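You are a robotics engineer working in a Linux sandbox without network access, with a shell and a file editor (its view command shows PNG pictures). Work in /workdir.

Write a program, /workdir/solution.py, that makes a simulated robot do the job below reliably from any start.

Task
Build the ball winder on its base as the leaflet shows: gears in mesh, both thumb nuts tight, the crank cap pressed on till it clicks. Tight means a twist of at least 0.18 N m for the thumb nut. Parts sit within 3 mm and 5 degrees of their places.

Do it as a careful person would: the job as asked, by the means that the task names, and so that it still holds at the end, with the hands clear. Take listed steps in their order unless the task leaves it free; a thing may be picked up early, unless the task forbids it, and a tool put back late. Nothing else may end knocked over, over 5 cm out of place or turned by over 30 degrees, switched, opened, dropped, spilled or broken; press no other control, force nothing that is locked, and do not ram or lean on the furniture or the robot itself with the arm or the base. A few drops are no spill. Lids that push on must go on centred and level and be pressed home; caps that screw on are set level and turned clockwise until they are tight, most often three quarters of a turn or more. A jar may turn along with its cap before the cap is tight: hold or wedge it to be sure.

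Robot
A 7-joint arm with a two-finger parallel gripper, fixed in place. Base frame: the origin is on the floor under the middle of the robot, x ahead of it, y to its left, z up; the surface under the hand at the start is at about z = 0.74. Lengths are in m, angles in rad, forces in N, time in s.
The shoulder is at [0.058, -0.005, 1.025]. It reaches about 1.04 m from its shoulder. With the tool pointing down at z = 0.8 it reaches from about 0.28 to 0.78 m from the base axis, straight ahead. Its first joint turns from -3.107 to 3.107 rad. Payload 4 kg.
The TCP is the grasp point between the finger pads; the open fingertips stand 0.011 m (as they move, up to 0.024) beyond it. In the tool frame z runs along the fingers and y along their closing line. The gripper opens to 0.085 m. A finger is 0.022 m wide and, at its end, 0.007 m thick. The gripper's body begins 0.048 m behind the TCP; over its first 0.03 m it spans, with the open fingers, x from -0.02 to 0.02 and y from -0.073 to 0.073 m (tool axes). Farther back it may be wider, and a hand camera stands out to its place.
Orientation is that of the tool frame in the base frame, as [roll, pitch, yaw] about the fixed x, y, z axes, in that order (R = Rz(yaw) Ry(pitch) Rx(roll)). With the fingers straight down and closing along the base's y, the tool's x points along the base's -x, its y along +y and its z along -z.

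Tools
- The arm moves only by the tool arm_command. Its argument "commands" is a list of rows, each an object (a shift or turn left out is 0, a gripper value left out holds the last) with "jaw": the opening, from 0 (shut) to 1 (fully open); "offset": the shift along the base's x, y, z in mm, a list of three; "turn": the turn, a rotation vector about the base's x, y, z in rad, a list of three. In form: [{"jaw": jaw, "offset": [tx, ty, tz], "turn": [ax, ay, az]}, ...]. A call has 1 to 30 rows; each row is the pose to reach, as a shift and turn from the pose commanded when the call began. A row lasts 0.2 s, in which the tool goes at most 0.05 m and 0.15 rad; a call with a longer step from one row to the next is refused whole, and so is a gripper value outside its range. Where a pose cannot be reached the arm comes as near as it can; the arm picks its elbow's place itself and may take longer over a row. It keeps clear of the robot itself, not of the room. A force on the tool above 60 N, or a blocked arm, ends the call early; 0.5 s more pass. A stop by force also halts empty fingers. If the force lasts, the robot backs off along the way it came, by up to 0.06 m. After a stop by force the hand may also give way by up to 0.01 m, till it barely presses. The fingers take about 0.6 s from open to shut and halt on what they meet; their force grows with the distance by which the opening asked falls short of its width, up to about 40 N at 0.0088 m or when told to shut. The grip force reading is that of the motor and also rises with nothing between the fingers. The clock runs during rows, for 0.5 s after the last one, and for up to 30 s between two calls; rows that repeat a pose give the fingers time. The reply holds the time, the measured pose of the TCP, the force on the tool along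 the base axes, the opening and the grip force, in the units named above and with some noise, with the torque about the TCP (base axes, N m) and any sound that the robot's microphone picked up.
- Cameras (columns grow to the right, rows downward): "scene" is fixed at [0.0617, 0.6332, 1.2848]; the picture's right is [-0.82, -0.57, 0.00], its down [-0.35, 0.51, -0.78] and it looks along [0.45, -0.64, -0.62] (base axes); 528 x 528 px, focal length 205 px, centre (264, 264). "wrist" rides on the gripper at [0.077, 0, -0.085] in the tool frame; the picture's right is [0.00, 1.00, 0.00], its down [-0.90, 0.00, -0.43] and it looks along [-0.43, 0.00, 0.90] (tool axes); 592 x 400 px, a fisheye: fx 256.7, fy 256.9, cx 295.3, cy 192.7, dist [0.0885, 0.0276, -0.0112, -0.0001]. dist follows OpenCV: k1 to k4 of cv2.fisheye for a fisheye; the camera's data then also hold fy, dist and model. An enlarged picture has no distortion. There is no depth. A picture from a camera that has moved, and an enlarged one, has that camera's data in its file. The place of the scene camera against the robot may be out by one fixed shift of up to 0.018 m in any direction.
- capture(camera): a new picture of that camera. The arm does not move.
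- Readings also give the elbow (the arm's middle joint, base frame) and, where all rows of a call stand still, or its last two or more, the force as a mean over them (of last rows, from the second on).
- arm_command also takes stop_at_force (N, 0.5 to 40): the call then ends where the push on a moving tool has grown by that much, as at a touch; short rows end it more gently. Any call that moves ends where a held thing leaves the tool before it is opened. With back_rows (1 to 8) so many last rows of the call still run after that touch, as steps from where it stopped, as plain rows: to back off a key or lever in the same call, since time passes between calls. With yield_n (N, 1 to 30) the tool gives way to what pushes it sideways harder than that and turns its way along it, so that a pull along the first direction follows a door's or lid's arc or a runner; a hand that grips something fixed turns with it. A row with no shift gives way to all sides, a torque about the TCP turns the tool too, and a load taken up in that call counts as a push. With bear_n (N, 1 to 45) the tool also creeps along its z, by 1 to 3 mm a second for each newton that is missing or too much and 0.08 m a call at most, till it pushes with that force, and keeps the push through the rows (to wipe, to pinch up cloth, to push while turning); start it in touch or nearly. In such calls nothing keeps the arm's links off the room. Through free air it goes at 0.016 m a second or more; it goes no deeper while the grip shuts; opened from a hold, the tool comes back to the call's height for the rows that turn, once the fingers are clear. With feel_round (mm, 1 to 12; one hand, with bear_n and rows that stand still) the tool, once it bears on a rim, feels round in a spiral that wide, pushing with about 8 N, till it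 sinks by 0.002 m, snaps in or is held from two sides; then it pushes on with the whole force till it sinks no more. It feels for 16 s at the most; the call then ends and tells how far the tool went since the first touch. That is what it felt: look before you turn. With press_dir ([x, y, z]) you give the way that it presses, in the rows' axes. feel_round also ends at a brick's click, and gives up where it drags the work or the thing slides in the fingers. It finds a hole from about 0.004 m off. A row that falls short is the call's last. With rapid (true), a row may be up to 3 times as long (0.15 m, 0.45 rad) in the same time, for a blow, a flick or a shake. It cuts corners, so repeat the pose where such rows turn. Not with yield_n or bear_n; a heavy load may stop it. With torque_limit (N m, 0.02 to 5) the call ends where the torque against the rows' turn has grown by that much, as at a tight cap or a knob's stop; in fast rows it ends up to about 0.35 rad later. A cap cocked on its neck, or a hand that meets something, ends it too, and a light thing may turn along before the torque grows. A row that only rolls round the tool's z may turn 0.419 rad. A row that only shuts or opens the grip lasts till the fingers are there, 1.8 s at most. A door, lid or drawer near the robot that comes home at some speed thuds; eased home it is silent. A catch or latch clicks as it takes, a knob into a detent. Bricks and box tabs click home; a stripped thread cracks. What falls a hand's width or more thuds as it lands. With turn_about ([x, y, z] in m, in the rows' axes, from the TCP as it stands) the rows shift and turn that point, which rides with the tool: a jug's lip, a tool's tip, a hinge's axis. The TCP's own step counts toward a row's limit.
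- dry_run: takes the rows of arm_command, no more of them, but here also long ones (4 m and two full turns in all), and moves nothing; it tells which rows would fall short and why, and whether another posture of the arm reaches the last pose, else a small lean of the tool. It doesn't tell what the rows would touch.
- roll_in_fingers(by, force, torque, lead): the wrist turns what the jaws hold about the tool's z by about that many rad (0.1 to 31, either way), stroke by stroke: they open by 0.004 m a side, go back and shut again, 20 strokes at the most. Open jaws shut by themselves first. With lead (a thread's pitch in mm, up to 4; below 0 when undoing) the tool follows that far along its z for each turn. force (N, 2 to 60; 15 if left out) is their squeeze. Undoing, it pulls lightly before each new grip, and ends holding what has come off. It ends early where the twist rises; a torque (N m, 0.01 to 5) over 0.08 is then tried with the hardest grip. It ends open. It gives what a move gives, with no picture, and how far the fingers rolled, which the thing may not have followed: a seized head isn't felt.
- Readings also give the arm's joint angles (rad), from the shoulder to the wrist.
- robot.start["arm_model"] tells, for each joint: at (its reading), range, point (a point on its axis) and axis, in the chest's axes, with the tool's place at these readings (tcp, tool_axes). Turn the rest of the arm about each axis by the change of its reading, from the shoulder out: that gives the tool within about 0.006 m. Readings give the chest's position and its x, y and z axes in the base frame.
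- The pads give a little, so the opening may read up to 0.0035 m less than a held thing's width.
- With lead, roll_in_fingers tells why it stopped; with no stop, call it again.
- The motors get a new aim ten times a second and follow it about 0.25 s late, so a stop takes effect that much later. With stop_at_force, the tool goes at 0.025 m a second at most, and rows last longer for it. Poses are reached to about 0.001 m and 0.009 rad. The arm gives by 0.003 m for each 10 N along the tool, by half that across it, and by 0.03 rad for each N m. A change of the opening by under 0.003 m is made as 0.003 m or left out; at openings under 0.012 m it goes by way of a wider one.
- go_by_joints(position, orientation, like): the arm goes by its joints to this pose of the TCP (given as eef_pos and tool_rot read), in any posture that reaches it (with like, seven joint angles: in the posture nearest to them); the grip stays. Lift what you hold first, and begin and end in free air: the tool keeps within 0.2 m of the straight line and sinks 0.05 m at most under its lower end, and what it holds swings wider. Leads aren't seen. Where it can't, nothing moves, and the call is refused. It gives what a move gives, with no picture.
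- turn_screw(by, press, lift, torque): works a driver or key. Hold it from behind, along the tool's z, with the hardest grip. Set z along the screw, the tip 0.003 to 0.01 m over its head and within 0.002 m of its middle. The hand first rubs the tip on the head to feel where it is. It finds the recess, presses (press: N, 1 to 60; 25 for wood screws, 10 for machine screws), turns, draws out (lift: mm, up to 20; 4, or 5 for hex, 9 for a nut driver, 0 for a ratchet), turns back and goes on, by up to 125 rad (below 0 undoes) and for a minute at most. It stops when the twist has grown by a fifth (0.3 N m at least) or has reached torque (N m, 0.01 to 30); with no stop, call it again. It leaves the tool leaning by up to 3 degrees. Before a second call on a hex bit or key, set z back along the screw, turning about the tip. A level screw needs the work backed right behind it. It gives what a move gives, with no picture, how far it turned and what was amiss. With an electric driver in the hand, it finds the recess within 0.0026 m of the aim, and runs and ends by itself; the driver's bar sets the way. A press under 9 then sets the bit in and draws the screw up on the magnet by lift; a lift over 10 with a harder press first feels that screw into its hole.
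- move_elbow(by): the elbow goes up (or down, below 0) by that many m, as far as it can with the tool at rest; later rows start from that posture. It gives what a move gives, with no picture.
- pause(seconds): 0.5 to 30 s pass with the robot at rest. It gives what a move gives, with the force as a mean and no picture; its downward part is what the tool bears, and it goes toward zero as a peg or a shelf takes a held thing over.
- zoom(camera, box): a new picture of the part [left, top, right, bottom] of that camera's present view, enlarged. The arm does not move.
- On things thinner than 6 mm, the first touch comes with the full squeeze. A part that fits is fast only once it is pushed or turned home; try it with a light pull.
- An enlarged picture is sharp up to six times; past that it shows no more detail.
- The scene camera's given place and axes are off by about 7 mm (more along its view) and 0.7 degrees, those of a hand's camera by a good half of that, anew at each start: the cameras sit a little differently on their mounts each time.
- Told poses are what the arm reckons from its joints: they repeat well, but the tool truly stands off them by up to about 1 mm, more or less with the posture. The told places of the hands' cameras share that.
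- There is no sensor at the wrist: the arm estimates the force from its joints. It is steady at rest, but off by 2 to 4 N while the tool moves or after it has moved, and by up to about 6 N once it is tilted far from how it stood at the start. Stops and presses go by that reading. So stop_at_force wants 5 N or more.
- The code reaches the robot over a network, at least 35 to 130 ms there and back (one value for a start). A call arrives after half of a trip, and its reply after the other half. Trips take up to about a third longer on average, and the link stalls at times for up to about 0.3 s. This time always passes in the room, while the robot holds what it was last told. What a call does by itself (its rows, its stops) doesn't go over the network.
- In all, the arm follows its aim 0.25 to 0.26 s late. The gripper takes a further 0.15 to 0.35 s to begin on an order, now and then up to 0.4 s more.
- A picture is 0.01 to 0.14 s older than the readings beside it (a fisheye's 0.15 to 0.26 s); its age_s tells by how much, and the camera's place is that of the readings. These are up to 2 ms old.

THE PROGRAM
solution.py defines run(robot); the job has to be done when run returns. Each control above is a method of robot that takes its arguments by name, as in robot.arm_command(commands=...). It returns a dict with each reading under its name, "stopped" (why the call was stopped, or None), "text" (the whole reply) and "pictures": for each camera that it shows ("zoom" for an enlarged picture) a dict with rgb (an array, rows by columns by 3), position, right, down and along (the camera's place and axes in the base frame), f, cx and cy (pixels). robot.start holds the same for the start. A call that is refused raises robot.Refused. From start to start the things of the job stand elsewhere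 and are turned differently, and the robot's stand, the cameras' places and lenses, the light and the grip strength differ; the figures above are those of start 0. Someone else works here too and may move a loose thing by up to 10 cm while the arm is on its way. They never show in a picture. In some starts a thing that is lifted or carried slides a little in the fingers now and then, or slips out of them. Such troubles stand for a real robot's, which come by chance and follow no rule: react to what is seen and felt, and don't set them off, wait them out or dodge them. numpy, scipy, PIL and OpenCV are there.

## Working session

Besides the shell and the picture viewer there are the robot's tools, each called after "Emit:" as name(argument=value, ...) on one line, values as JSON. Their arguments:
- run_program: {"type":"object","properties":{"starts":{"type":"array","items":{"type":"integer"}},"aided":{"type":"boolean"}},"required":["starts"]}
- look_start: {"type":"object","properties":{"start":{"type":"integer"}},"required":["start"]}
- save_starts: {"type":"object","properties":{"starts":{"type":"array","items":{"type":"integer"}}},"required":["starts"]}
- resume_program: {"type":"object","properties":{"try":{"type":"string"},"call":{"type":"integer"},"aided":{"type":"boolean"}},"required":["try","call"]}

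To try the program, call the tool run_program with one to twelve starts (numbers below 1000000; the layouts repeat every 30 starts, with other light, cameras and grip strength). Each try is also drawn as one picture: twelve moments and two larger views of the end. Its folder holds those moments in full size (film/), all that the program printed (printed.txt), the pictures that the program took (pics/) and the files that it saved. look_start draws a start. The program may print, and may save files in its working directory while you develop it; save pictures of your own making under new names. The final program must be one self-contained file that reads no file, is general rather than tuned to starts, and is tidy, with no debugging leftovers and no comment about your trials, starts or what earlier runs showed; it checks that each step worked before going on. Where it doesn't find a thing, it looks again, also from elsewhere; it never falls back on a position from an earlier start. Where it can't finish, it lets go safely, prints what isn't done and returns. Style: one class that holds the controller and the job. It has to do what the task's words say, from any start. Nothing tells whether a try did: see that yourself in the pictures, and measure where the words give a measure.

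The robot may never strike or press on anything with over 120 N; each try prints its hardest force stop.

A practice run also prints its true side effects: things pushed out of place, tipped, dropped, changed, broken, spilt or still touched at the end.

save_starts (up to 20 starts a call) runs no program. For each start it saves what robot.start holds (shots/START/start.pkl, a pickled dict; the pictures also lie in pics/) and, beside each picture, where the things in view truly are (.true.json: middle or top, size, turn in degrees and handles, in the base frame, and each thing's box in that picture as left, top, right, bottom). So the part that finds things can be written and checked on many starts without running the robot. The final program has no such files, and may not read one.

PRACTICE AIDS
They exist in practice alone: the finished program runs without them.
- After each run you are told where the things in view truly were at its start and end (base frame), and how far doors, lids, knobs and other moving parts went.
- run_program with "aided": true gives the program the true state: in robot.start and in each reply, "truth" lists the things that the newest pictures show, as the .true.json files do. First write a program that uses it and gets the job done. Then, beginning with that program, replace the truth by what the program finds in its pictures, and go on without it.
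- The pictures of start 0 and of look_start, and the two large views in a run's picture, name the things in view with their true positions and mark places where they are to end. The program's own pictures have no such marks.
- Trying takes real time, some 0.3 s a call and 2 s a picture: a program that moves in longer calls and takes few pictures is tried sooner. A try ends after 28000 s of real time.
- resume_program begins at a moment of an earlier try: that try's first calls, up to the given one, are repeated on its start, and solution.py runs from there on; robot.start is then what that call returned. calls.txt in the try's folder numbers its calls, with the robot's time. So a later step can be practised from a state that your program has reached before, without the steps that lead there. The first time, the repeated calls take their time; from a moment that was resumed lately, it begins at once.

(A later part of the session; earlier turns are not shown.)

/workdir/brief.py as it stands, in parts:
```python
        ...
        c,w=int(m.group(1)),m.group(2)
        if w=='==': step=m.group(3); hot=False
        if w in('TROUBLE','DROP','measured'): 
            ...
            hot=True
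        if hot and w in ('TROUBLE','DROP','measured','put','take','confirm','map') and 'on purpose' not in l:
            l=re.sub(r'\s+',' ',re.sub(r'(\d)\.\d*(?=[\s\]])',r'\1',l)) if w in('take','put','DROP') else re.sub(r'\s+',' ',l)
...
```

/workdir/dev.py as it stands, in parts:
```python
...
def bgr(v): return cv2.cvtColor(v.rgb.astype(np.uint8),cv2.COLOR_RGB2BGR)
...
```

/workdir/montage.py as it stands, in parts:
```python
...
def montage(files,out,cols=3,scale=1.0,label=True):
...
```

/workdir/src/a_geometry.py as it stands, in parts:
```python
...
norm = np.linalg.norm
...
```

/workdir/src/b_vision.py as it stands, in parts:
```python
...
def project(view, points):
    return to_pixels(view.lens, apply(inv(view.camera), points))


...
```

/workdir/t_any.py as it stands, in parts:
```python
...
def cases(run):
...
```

Emit:
run_program(starts=[10,11,14,15], aided=true)

```text
start 10: the program ran to its end; ended at 653 s after 317 calls; force stops 0; side effects: none; picture: runs/027_start10/film.png
truly, at the start (base frame, m): large gear middle [0.563, 0.264, 0.76], turned -173.0 degrees; middle gear middle [0.516, 0.049, 0.75], turned -17.0 degrees; small gear middle [0.653, 0.34, 0.76], turned 45.0 degrees; bridge plate middle [0.745, 0.136, 0.754], turned -93.0 degrees; spacer middle [0.831, -0.396, 0.752], turned 2.0 degrees; spacer middle [0.414, -0.297, 0.752], turned -127.0 degrees; crank middle [0.664, -0.346, 0.764], turned -82.0 degrees; winding cone middle [0.64, -0.526, 0.784], turned -168.0 degrees; yarn guide middle [0.54, -0.279, 0.791], turned -127.0 degrees; thumb nut middle [0.517, -0.455, 0.747], turned 8.0 degrees; thumb nut middle [0.751, -0.328, 0.747], turned 104.0 degrees; crank cap middle [0.726, -0.238, 0.748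], turned 90.0 degrees
truly, at the end (base frame, m): large gear middle [0.563, 0.264, 0.76], turned -173.0 degrees; middle gear middle [0.516, 0.049, 0.75], turned -17.0 degrees; small gear middle [0.653, 0.34, 0.76], turned 45.0 degrees; bridge plate middle [0.666, -0.028, 0.772], turned -131.0 degrees; spacer middle [0.831, -0.396, 0.752], turned 2.0 degrees; spacer middle [0.414, -0.297, 0.752], turned -127.0 degrees; crank middle [0.612, -0.359, 0.764], turned 150.0 degrees; winding cone middle [0.64, -0.526, 0.784], turned -168.0 degrees; yarn guide middle [0.54, -0.279, 0.791], turned -127.0 degrees; thumb nut middle [0.47, -0.208, 0.747], turned -142.0 degrees; thumb nut middle [0.751, -0.328, 0.747], turned 104.0 degrees; crank cap middle [0.726, -0.238, 0.748], turned 90.0 degrees; plate rest middle [0.746, 0.14, 0.746], turned -93.0 degrees; leaflet middle [0.921, 0.011, 0.873], turned -92.0 degrees
cpu 142 calls 317 time 653.0

start 11: the program ran to its end; ended at 642 s after 309 calls; force stops 0; side effects: none; picture: runs/027_start11/film.png
truly, at the start (base frame, m): large gear middle [0.455, 0.378, 0.76], turned 32.0 degrees; middle gear middle [0.607, 0.431, 0.75], turned -6.0 degrees; small gear middle [0.559, 0.259, 0.76], turned 66.0 degrees; bridge plate middle [0.725, 0.303, 0.754], turned -94.0 degrees; spacer middle [0.509, 0.017, 0.752], turned -122.0 degrees; spacer middle [0.7, -0.203, 0.752], turned 51.0 degrees; crank middle [0.353, -0.067, 0.764], turned 71.0 degrees; winding cone middle [0.68, -0.12, 0.784], turned 89.0 degrees; yarn guide middle [0.503, -0.177, 0.791], turned -66.0 degrees; crank cap middle [0.782, -0.195, 0.748], turned -72.0 degrees; plate rest middle [0.725, 0.303, 0.746], turned -94.0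 degrees
truly, at the end (base frame, m): large gear middle [0.455, 0.378, 0.76], turned 32.0 degrees; middle gear middle [0.607, 0.431, 0.75], turned -6.0 degrees; small gear middle [0.555, 0.359, 0.753], turned -5.0 degrees; bridge plate middle [0.725, 0.303, 0.754], turned -94.0 degrees; spacer middle [0.455, 0.124, 0.748], turned -107.0 degrees; crank middle [0.372, -0.084, 0.764], turned 52.0 degrees; winding cone middle [0.436, 0.23, 0.784], turned -131.0 degrees; yarn guide middle [0.503, -0.177, 0.791], turned -66.0 degrees; thumb nut middle [0.842, -0.222, 0.747], turned -116.0 degrees; thumb nut middle [0.685, 0.099, 0.747], turned -68.0 degrees; crank cap middle [0.782, -0.195, 0.748], turned -72.0 degrees; plate rest middle [0.725, 0.303, 0.746], turned -94.0 degrees; leaflet middle [0.878, 0.099, 0.873], turned -90.0 degrees
cpu 109 calls 309 time 641.6

start 14: the program ran to its end; ended at 802 s after 377 calls; force stops 0; side effects: none; picture: runs/027_start14/film.png
truly, at the start (base frame, m): large gear middle [0.431, 0.128, 0.76], turned -35.0 degrees; middle gear middle [0.628, 0.416, 0.75], turned -174.0 degrees; small gear middle [0.75, 0.032, 0.76], turned 82.0 degrees; bridge plate middle [0.743, 0.249, 0.754], turned -75.0 degrees; spacer middle [0.84, -0.262, 0.752], turned 74.0 degrees; spacer middle [0.589, -0.307, 0.752], turned 160.0 degrees; crank middle [0.718, -0.366, 0.764], turned -19.0 degrees; winding cone middle [0.529, -0.15, 0.784], turned -112.0 degrees; yarn guide middle [0.658, -0.233, 0.791], turned -127.0 degrees; thumb nut middle [0.557, 0.095, 0.747], turned -48.0 degrees; thumb nut middle [0.345, -0.178, 0.747], turned 90.0 degrees; crank cap middle [0.497, -0.222, 0.748], turned 175.0 degrees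; plate rest middle [0.743, 0.249, 0.746], turned -75.0 degrees
truly, at the end (base frame, m): large gear middle [0.431, 0.128, 0.76], turned -35.0 degrees; middle gear middle [0.615, 0.321, 0.75], turned -85.0 degrees; small gear middle [0.75, 0.032, 0.76], turned 82.0 degrees; bridge plate middle [0.743, 0.249, 0.754], turned -75.0 degrees; spacer middle [0.84, -0.262, 0.752], turned 74.0 degrees; spacer middle [0.589, -0.307, 0.752], turned 160.0 degrees; crank middle [0.718, -0.366, 0.764], turned -19.0 degrees; winding cone middle [0.529, -0.15, 0.784], turned -112.0 degrees; yarn guide middle [0.522, 0.245, 0.791], turned -61.0 degrees; thumb nut middle [0.557, 0.095, 0.747], turned -48.0 degrees; thumb nut middle [0.345, -0.178, 0.747], turned 90.0 degrees; crank cap middle [0.482, 0.0, 0.748], turned -34.0 degrees; plate rest middle [0.743, 0.249, 0.746], turned -75.0 degrees; leaflet middle [0.934, 0.0, 0.873], turned -90.0 degrees
cpu 147 calls 377 time 802.3

start 15: the program ran to its end; ended at 700 s after 346 calls; force stops 0; side effects: none; picture: runs/027_start15/film.png
truly, at the start (base frame, m): large gear middle [0.419, 0.204, 0.76], turned 28.0 degrees; middle gear middle [0.522, 0.355, 0.75], turned 90.0 degrees; small gear middle [0.54, 0.252, 0.76], turned -63.0 degrees; bridge plate middle [0.699, 0.282, 0.754], turned -89.0 degrees; spacer middle [0.437, -0.145, 0.752], turned 148.0 degrees; spacer middle [0.694, -0.379, 0.752], turned -105.0 degrees; crank middle [0.716, -0.126, 0.764], turned -92.0 degrees; winding cone middle [0.465, -0.068, 0.784], turned -82.0 degrees; yarn guide middle [0.652, -0.365, 0.791], turned -106.0 degrees; thumb nut middle [0.678, -0.016, 0.747], turned -27.0 degrees; thumb nut middle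 [0.803, -0.264, 0.747], turned 110.0 degrees; crank cap middle [0.708, -0.209, 0.748], turned -44.0 degrees
truly, at the end (base frame, m): large gear middle [0.419, 0.204, 0.76], turned 28.0 degrees; middle gear middle [0.522, 0.355, 0.75], turned 90.0 degrees; small gear middle [0.54, 0.252, 0.76], turned -63.0 degrees; bridge plate middle [0.699, 0.282, 0.754], turned -89.0 degrees; spacer middle [0.437, -0.145, 0.752], turned 148.0 degrees; spacer middle [0.694, -0.379, 0.752], turned -105.0 degrees; crank middle [0.614, -0.208, 0.753], turned -159.0 degrees; winding cone middle [0.602, 0.146, 0.771], turned 17.0 degrees; yarn guide middle [0.652, -0.365, 0.791], turned -106.0 degrees; thumb nut middle [0.608, -0.291, 0.747], turned 23.0 degrees; thumb nut middle [0.803, -0.264, 0.747], turned 110.0 degrees; crank cap middle [0.708, -0.209, 0.748], turned -44.0 degrees; plate rest middle [0.699, 0.282, 0.746], turned -89.0 degrees; leaflet middle [0.884, 0.0, 0.873], turned -90.0 degrees
cpu 111 calls 346 time 699.6
```

```bash
cd /workdir && sed -i "s/if w=='==': step=m.group(3); hot=False/if w=='==': step=m.group(3); hot=False/; s/'confirm','map')/'confirm','map','joints')/" brief.py && python brief.py 027 | grep -v -E 'take .* True' | cut -c1-125 | head -150
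```

```text
##### 027_start10
-- nut drill 0
[43] DROP nut [99 15 98]
[57] measured nut 0.84 [ 669.06 -146.09 771.43] 180 -17 TRUE nut [669, -146, 763] 180
[57] take nut [631 -12 783 53 -25 -0] 38 False 484
[61] put down nut 98 [458 -21 764 -83 57 0 ]
[76] measured nut 0.88 [ 484.72 -179.22 753.48] 90 9 TRUE nut [483, -186, 753] 90
[76] take nut [465 -24 775 -81 -15 -6] 38 False 158
[80] put down nut 20 [446 -23 764 -36 55 -0 ]
[94] confirm OK nut
[96] DROP nut [ 144 -157 56]
[111] measured nut 0.91 [ 430.5 -240.68 755.25] 179 -97 TRUE nut [431, -241, 747] 180
[111] take nut [451 -33 769 -10 -34 -0] 38 False 452
[115] put down nut 90 [457 -25 764 -79 55 0 ]
[129] measured nut 0.87 [ 470.28 -208.92 753.57] 91 30 TRUE nut [468, -216, 753] 90
[129] take nut [465 -29 772 -75 -35 1] 38 False 114
[133] put down nut 0 [446 -28 764 43 55 -0 ]
[148] confirm OK nut
[148] put down nut 0 [459 -26 770 12 0 -0]
-- crank drill 0
[164] DROP crank [278 19 80]
[179] measured crank 0.69 [ 593.46 -411.52 755.91] 97 93 TRUE crank [580, -394, 753] 90
[179] take crank [663 -32 771 41 -2 -4] 29 False 476
[183] TROUBLE the fingers did not close on the crank
[196] measured crank 0.71 [ 607.53 -409.97 756.95] 92 108 TRUE crank [580, -394, 753] 90
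[196] take crank [619 -36 769 56 51 -12] 29 False 251
[200] put down crank 0 [608 -31 783 61 -40 -0 ]
[214] confirm OK crank
[216] DROP crank [316 -50 75 ]
[230] confirm OK crank
[230] put down crank 0 [680 -33 768 2 0 -0]
-- plate drill 0
[245] DROP plate [13 10 91]
[258] measured plate 0.66 [655.34 -63.7 757.76] 1 -126 TRUE plate [655, -64, 760] 1
[262] confirm OK plate
[264] DROP plate [ 7 14 102]
[277] measured plate 0.62 [665.19 -26.78 770.11] 41 -132 TRUE plate [666, -28, 772] 139
[277] TROUBLE there is no room to grip the plate
[289] measured plate 0.57 [664.75 -26.19 770.67] 42 -132 TRUE plate [666, -28, 772] 139
[289] TROUBLE there is no room to grip the plate
[301] measured plate 0.6 [665.1 -26.85 769.94] 41 -132 TRUE plate [666, -28, 772] 139
[301] TROUBLE there is no room to grip the plate
[313] measured plate 0.6 [665.08 -26.82 769.88] 41 -132 TRUE plate [666, -28, 772] 139
[313] TROUBLE there is no room to grip the plate
last step plate drill 0
##### 027_start11
-- spacer drill 0
[45] DROP spacer [ -81 -151 49]
[59] confirm OK spacer
[61] DROP spacer [ 150 -137 54]
[76] measured spacer 0.9 [ 469.38 -125.76 748.93] 91 24 TRUE spacer [458, -124, 748] 90
[76] take spacer [415 -17 771 7 0 -3] 30 False 413
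[80] put down spacer 90 [516 -15 772 -74 0 -0 ]
[93] measured spacer 0.88 [ 559.65 -147.14 748.98] 90 7 TRUE spacer [560, -136, 748] 90
[93] take spacer [511 -14 772 100 -25 -9] 30 False 219
[97] put down spacer 10 [386 -16 766 46 55 -0 ]
[111] confirm OK spacer
[111] put down spacer 0 [400 -14 772 -0 0 0]
-- cone drill 0
[126] DROP cone [-50 -42 148]
[144] survey
[160] survey
[171] measured cone 0.87 [332.45 -70.05 775.09] 104 11
[171] take cone [314 -3 771 57 -39 4] 42 False 156
[175] put down cone 10 [439 29 812 -44 55 -0 ]
[189] confirm OK cone
[191] DROP cone [-63 -23 146]
[206] measured cone 0.81 [441.9 -7.78 774.82] 104 -45
[206] take cone [349 3 776 -17 50 -31] 44 False 195
[210] put down cone 10 [445 31 789 13 -40 -0 ]
[224] confirm OK cone
[224] put down cone 0 [439 31 813 -1 -0 0]
-- small drill 0
[239] DROP small [-234 -19 76]
[253] measured small 0.87 [570.3 346.16 758.89] 103 -47 TRUE small [554, 356, 754] 102
[253] take small [607 36 771 112 -37 0] 36 False 165
[257] TROUBLE the fingers did not close on the small
[269] measured small 0.86 [570.48 346.4 758.55] 102 -46 TRUE small [554, 356, 754] 102
[269] take small [608 36 771 112 -37 0] 36 False 166
[273] TROUBLE the fingers did not close on the small
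[285] measured small 0.86 [570.62 346.74 758.64] 103 -46 TRUE small [554, 357, 754] 102
[285] take small [608 36 771 112 -37 0] 36 False 168
[289] TROUBLE the fingers did not close on the small
[301] measured small 0.85 [571.52 350.4 759.07] 104 -36 TRUE small [555, 359, 753] 105
[301] take small [610 36 768 -56 53 -13] 36 False 223
[305] TROUBLE the fingers did not close on the small
last step small drill 0
##### 027_start14
-- cap drill 0
[42] DROP cap [ 55 -177 59]
[57] measured cap 0.64 [462.28 -36. 749.26] 89 24 TRUE cap [468, -34, 749] 89
[57] take cap [416 -4 771 23 -13 7] 32 False 169
[61] put down cap 20 [407 -2 764 -42 55 -0 ]
[76] measured cap 0.69 [482.28 -29.43 748.42] 65 18 TRUE cap [478, -27, 748] 180
[76] take cap [411 -3 773 -23 15 1] 32 False 86
[80] put down cap 10 [422 -2 767 77 -40 -0 ]
[95] measured cap 0.69 [474.34 -44.99 748.85] 61 16 TRUE cap [476, -41, 748] 180
[95] take cap [418 -4 774 68 -6 -6] 32 False 68
[99] TROUBLE the fingers did not close on the cap
[113] measured cap 0.68 [459.63 41.65 748.72] 60 -9 TRUE cap [460, 45, 748] 180
[113] take cap [404 7 770 74 -4 -1] 32 False 45
[117] put down cap 0 [391 -1 764 46 55 -0 ]
[132] measured cap 0.67 [468.09 4.67 748.84] 56 21 TRUE cap [469, 9, 748] 180
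[132] take cap [412 2 771 76 -0 2] 32 False 38
[136] put down cap 0 [411 -1 764 46 55 -0 ]
[151] measured cap 0.61 [491.63 5.51 749.47] 56 -2 TRUE cap [489, 8, 748] 180
[151] take cap [420 1 772 133 -1 -5] 32 False 57
[155] put down cap 0 [411 0 764 44 55 -0 ]
[170] measured cap 0.69 [485.25 17.38 748.87] 61 16 TRUE cap [487, 22, 748] 180
[170] take cap [431 3 774 70 -6 3] 32 False 58
[174] put down cap 0 [408 -1 764 46 55 -0 ]
[189] measured cap 0.75 [467.54 -3.46 749.98] 89 5 TRUE cap [474, 1, 749] 89
[189] take cap [422 1 770 34 -28 -0] 32 False 121
[193] put down cap 10 [408 0 765 44 50 -0 ]
[199] TROUBLE could not be set up
[211] confirm OK cap
[213] DROP cap [ -0 -154 45]
[219] joints [1.084, 0.387, 0.75, 2.306, -1.953, -0.457, 0.798] [0.021, 0.417, 0.038, 1.478, -0.021, 1.241, -0.878]
[229] measured cap 0.6 [569.15 6.53 748.13] 70 30 TRUE cap [563, 8, 749] 89
[229] take cap [488 1 769 -14 19 4] 32 False 213
[233] put down cap 10 [422 1 770 73 -40 -0 ]
[247] confirm OK cap
[247] put down cap 0 [419 0 770 -0 0 0]
-- guide drill 0
[262] DROP guide [-87 76 98]
[276] measured guide 0.8 [745.39 80.66 750.03] 88 11 TRUE guide [792, 60, 749] 90
[276] take guide [704 6 773 -28 6 -10] 26 False 486
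[280] put down guide 90 [522 25 773 79 5 0 ]
[293] measured guide 0.78 [534.01 211.76 750.81] 93 7 TRUE guide [521, 260, 749] 90
[293] take guide [525 26 772 84 -38 6] 32 False 179
[297] put down guide 0 [499 27 764 -27 55 -0 ]
[312] confirm OK guide
[314] DROP guide [-228 -105 98]
[328] confirm OK guide
[328] put down guide 0 [521 27 819 2 0 -0]
-- middle drill 0
[343] DROP middle [-320 -19 66]
[357] confirm OK middle
[359] DROP middle [-319 -20 63 ]
[372] confirm OK middle
[372] put down middle 0 [639 30 774 -0 0 -0]
last step middle drill 0
##### 027_start15
-- crank drill 0
[43] DROP crank [243 23 72]
[58] measured crank 0.69 [ 625.64 -192.68 754.2 ] 91 -165 TRUE crank [614, -208, 753] 90
[58] take crank [539 -19 773 126 -26 -4] 29 False 239
[62] TROUBLE the fingers did not close on the crank
[75] measured crank 0.64 [ 592.92 -207.55 754.07] 88 19 TRUE crank [614, -208, 753] 90
[75] take crank [577 -15 776 -52 32 8] 29 False 186
```

```bash
cd /workdir && python brief.py 027_start15 | grep -v -E 'take .* True' | cut -c1-125 | tail -32; grep -E 'width' runs/027_start11/say.txt | tail -4;  grep -E 'width' runs/027_start15/say.txt | head -6; grep -E 'width' runs/027_start10/say.txt | sed -n 8,12p; python t_any.py 027_start14:57:76:189:229 | cut -c1-170 | head -30
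```

```text
[112] TROUBLE the fingers did not close on the crank
-- nut drill 0
[127] DROP nut [ 68 131 47]
[142] measured nut 0.89 [ 735.11 -137.18 755.48] 179 173 TRUE nut [736, -136, 747] 180
[142] take nut [676 -11 768 -20 50 -0] 38 False 466
[146] put down nut 90 [522 -27 767 -77 -40 0 ]
[160] measured nut 0.9 [ 527.34 -228.66 752.98] 90 -1 TRUE nut [530, -220, 753] 90
[160] take nut [516 -23 773 98 -24 -0] 38 False 138
[164] put down nut 10 [603 -28 764 13 55 -0 ]
[173] joints [-0.883, 1.026, -0.998, 1.094, -2.306, -1.356, 2.67] [-0.499, 0.419, -0.007, 1.473, 0.003, 1.246, 0.003]
[181] confirm OK nut
[183] DROP nut [291 22 52]
[197] measured nut 0.92 [ 646.39 -331.55 755.37] 179 -119 TRUE nut [648, -330, 747] 180
[197] take nut [659 -29 767 -12 55 -1] 38 False 473
[201] put down nut 90 [522 -27 767 -77 -35 0 ]
[215] measured nut 0.9 [ 529.41 -230.22 753.21] 89 -4 TRUE nut [532, -222, 753] 90
[215] take nut [518 -24 774 96 -24 -3] 38 False 147
[219] put down nut 10 [603 -28 764 13 55 -0 ]
[233] confirm OK nut
[233] put down nut 0 [619 -28 770 -1 0 -0 ]
-- cone drill 0
[248] DROP cone [ 69 -130 100]
[262] confirm OK cone
[264] DROP cone [-87 1 153]
[278] measured cone -0.71 [603.76 131.68 773.06] 94 47 TRUE cone [602, 146, 771] 115
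[292] survey
[302] measured cone -0.65 [589.53 129.46 771.07] 84 -45 TRUE cone [602, 146, 771] 115
[319] survey
[327] measured cone 0.0 [661.13 83.23 777. ] 0 0 TRUE cone [602, 146, 771] 115
[344] survey
[346] TROUBLE no cone was found
last step cone drill 0
[257] width 33.4 32.9
[273] width 33.4 32.6
[289] width 33.4 32.8
[305] width 33.4 33.0
[40] width 27.4 28.7
[62] width 0.0 23.7
[79] width 0.0 23.7
[95] width 0.0 21.2
[112] width 0.0 21.5
[124] width 25.5 29.4
[160] width 26.8 41.7
[183] width 0.0 33.4
[200] width 18.0 42.1
[213] width 26.8 41.8
[229] width 27.1 42.1
  fit 0.16 0.41 [467.59 -35.73 751.72] 33 -74
  fit 0.16 0.49 [466.9  -33.31 750.28] 39 -76
  fit 0.13 0.52 [467.21 -35.62 752.43] 145 110
  fit 0.15 0.49 [466.98 -33.23 750.19] 40 -76
  fit 0.13 0.39 [467.43 -35.01 750.69] 34 -76
  fit 0.66 0.42 [466.05 -33.09 751.03] 70 172
  fit 0.65 0.61 [469.25 -33.96 749.39] 89 16
  fit 0.66 0.45 [466.01 -33.19 750.75] 70 171
  fit 0.65 0.62 [469.25 -33.96 749.41] 89 17
  fit 0.51 0.52 [468.35 -33.71 750.73] 59 81
027_start14 57 cap 0.64 [469.25 -33.96 749.41] 89 TRUE ('crank cap', [0.468, -0.034, 0.749], 89, -75.0, [0.736, 0.762]) 3.4
  fit 0.52 0.45 [477.43 -26.21 752.73] 39 -83
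  fit 0.54 0.43 [477.2  -26.46 753.22] 40 -78
  fit 0.51 0.44 [476.03 -27.16 753.4 ] 39 -70
  fit 0.5 0.44 [476.01 -27.11 753.25] 39 -70
  fit 0.5 0.43 [476.9  -25.2  754.76] 37 -77
  fit 0.78 0.48 [476.35 -26.6  751.47] 65 154
  fit 0.77 0.43 [476.81 -25.7  751.43] 62 88
  fit 0.77 0.49 [477.18 -26.13 753.23] 59 93
  fit 0.79 0.45 [476.48 -26.31 751.97] 66 145
  fit 0.79 0.44 [476.74 -25.62 751.9 ] 57 100
027_start14 76 cap 0.69 [477.18 -26.13 753.23] 59 TRUE ('crank cap', [0.478, -0.027, 0.748], 180, -165.0, [0.74, 0.756]) 3.8
  fit 0.3 0.43 [472.81   0.42 751.68] 40 -63
  fit 0.34 0.44 [472.16   0.52 752.95] 143 114
  fit 0.3 0.41 [472.83   1.72 750.43] 39 -68
  fit 0.3 0.43 [473.53   0.82 751.8 ] 40 -69
  fit 0.27 0.36 [471.57   2.48 753.29] 29 57
  fit 0.75 0.76 [473.38   0.79 750.07] 89 36
  fit 0.75 0.78 [473.42   0.81 750.14] 89 36
  fit 0.71 0.43 [471.24   1.04 751.63] 54 124
```

View /tmp/m.png

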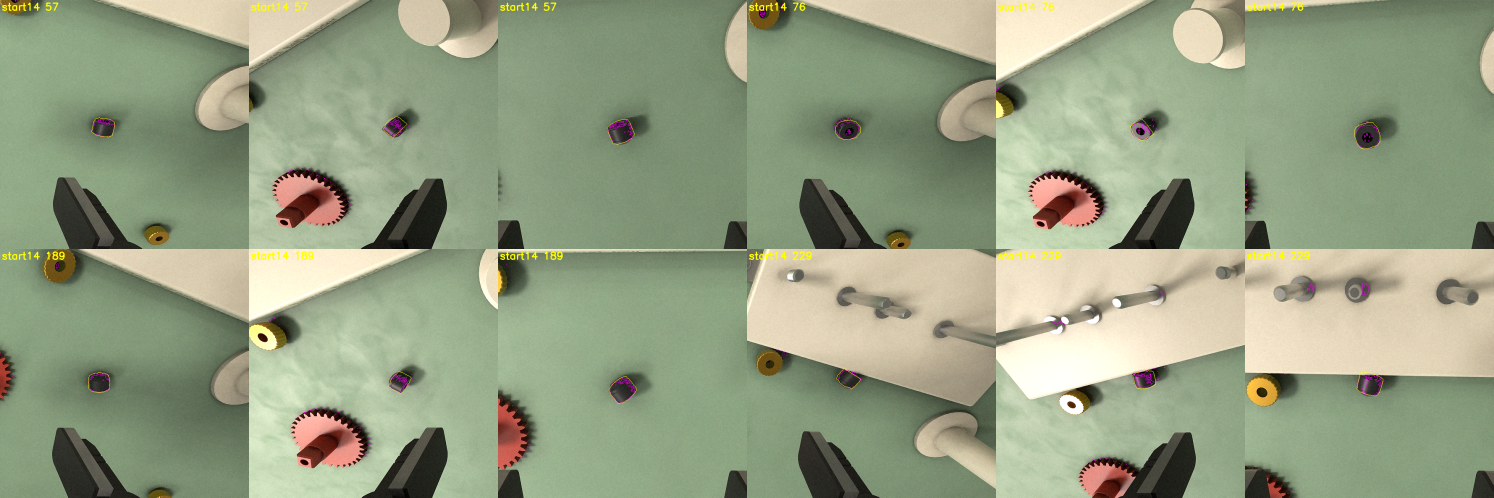

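```bash
cd /workdir && cat > /tmp/v1.py <<'E'
from t_any import *
ims=[]
for c,kind,point,views,known,tr in cases(sys.argv[1]):
    if str(c) not in sys.argv[2].split(','): continue
    for v in views:
        p=project(v,np.array(tr['centre'])*1000); h=int(float(sys.argv[3])*v.lens.focal[0]/norm(np.array(tr['centre'])*1000-v.camera[:3,3]))
        im=(255*(np.clip(bgr(v)/255.,0,1)**0.55)).astype(np.uint8)
        im=cv2.resize(cv2.getRectSubPix(im,(2*h,2*h),tuple(p)),(300,300),interpolation=cv2.INTER_CUBIC); cv2.putText(im,f'{c} {2*h}px',(4,24),0,0.7,(0,255,255),2); ims.append(im)
montage(ims,'/tmp/m.png',6 if len(ims)>9 else 3,0.8 if len(ims)>9 else 1)
E
python /tmp/v1.py 027_start14 57,76,189 20
```

```text
(no output)
```

View /tmp/m.png

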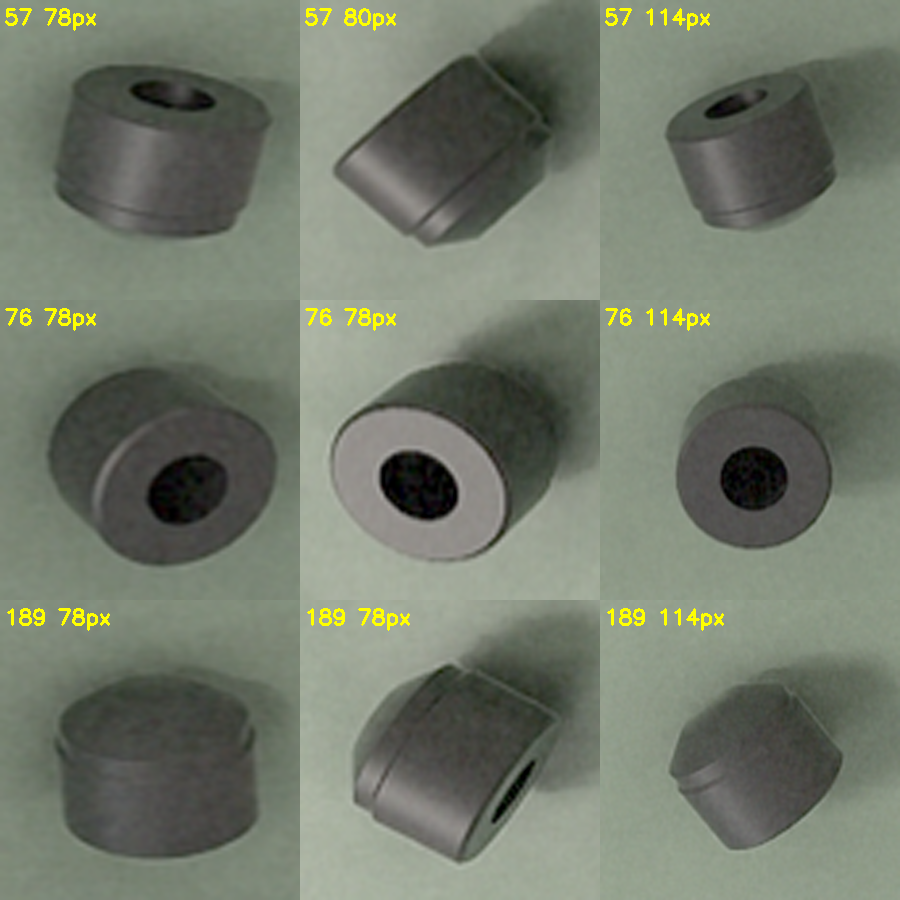

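```bash
cd /workdir && python t_any.py 027_start15:58:75:92 027_start10:179:196 | cut -c1-170 | awk '/^  fit/{n++; if(n<=3)print; next}{n=0; print}'; cp /tmp/m.png /tmp/m1.png; python /tmp/v1.py 027_start15 58,75 50
```

```text
  fit 0.73 0.44 [ 620.46 -170.32  751.75] 96 109
  fit 0.7 0.48 [ 584.01 -185.14  755.64] 88 118
  fit 0.71 0.39 [ 591.95 -209.61  767.18] 16 -93
027_start15 58 crank 0.64 [ 620.46 -170.32  751.75] 96 TRUE ('crank', [0.614, -0.208, 0.753], 90, -158.0, [0.734, 0.771]) 3.5
  fit 0.82 0.41 [ 617.43 -170.4   756.91] 85 109
  fit 0.49 0.48 [ 596.05 -214.2   743.82] 100 -65
  fit 0.66 0.43 [ 584.76 -184.63  750.33] 94 116
027_start15 75 crank 0.7 [ 617.43 -170.4   756.91] 85 TRUE ('crank', [0.614, -0.208, 0.753], 90, -158.0, [0.734, 0.771]) 3.4
  fit 0.73 0.51 [ 617.27 -407.15  753.64] 98 8
  fit 0.73 0.52 [ 617.28 -407.15  753.62] 98 8
  fit 0.72 0.43 [ 584.89 -412.04  753.83] 91 -169
027_start10 179 crank 0.7 [ 617.02 -407.86  752.98] 97 TRUE ('crank', [0.58, -0.394, 0.753], 90, 100.0, [0.734, 0.771]) 2.3
  fit 0.74 0.56 [ 617.24 -407.69  753.2 ] 98 8
  fit 0.75 0.59 [ 583.93 -414.23  755.91] 92 -170
  fit 0.74 0.57 [ 617.24 -407.69  753.19] 98 8
027_start10 196 crank 0.71 [ 583.93 -414.23  755.91] 92 TRUE ('crank', [0.58, -0.394, 0.753], 90, 100.0, [0.734, 0.771]) 2.3
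```

View /tmp/m1.png

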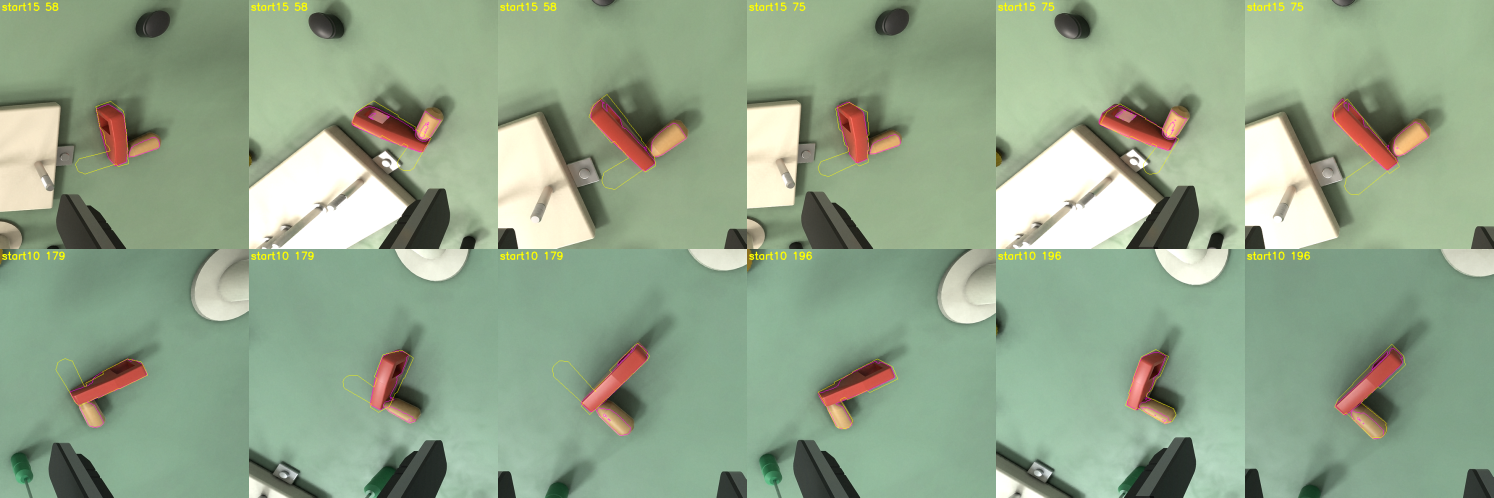

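View /tmp/m.png

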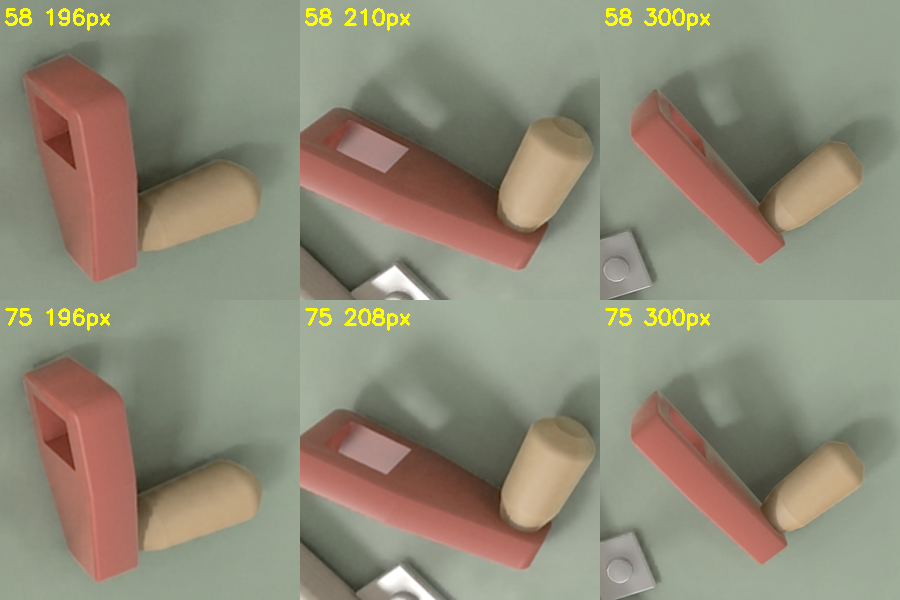

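```bash
cd /workdir && python t_any.py 027_start15:278:302 027_start11:171:206 | cut -c1-170 | awk '/^  fit/{n++; if(n<=3)print; next}{n=0; print}'
```

```text
  fit -1.08 0.15 [591.3  173.75 769.58] 94 106
  fit -1.09 0.11 [590.11 172.99 776.7 ] 82 88
  fit -1.12 0.13 [589.47 174.32 765.51] 102 106
027_start15 278 cone -0.71 [591.3  173.75 769.58] 94 TRUE ('winding cone', [0.602, 0.146, 0.771], 115, 17.0, [0.711, 0.83]) 3.8
  fit -0.99 0.11 [591.5  171.61 769.8 ] 113 99
  fit -1.04 0.11 [589.25 175.73 771.97] 93 95
  fit -1.0 0.11 [588.71 173.32 775.35] 84 91
027_start15 302 cone -0.66 [591.5  171.61 769.8 ] 113 TRUE ('winding cone', [0.602, 0.146, 0.771], 115, 17.0, [0.711, 0.83]) 3.9
  fit 0.88 0.85 [358.57 -36.29 764.4 ] 104 52
  fit 0.88 0.85 [358.57 -36.29 764.4 ] 104 52
  fit 0.88 0.84 [358.57 -36.29 764.4 ] 104 52
027_start11 171 cone 0.87 [358.57 -36.29 764.4 ] 104 TRUE None 2.5
  fit 0.79 0.85 [406.77  16.52 764.28] 104 145
  fit 0.8 0.85 [406.76  16.52 764.28] 104 145
  fit 0.8 0.85 [406.76  16.52 764.28] 104 145
027_start11 206 cone 0.81 [406.77  16.52 764.27] 104 TRUE None 2.5
```

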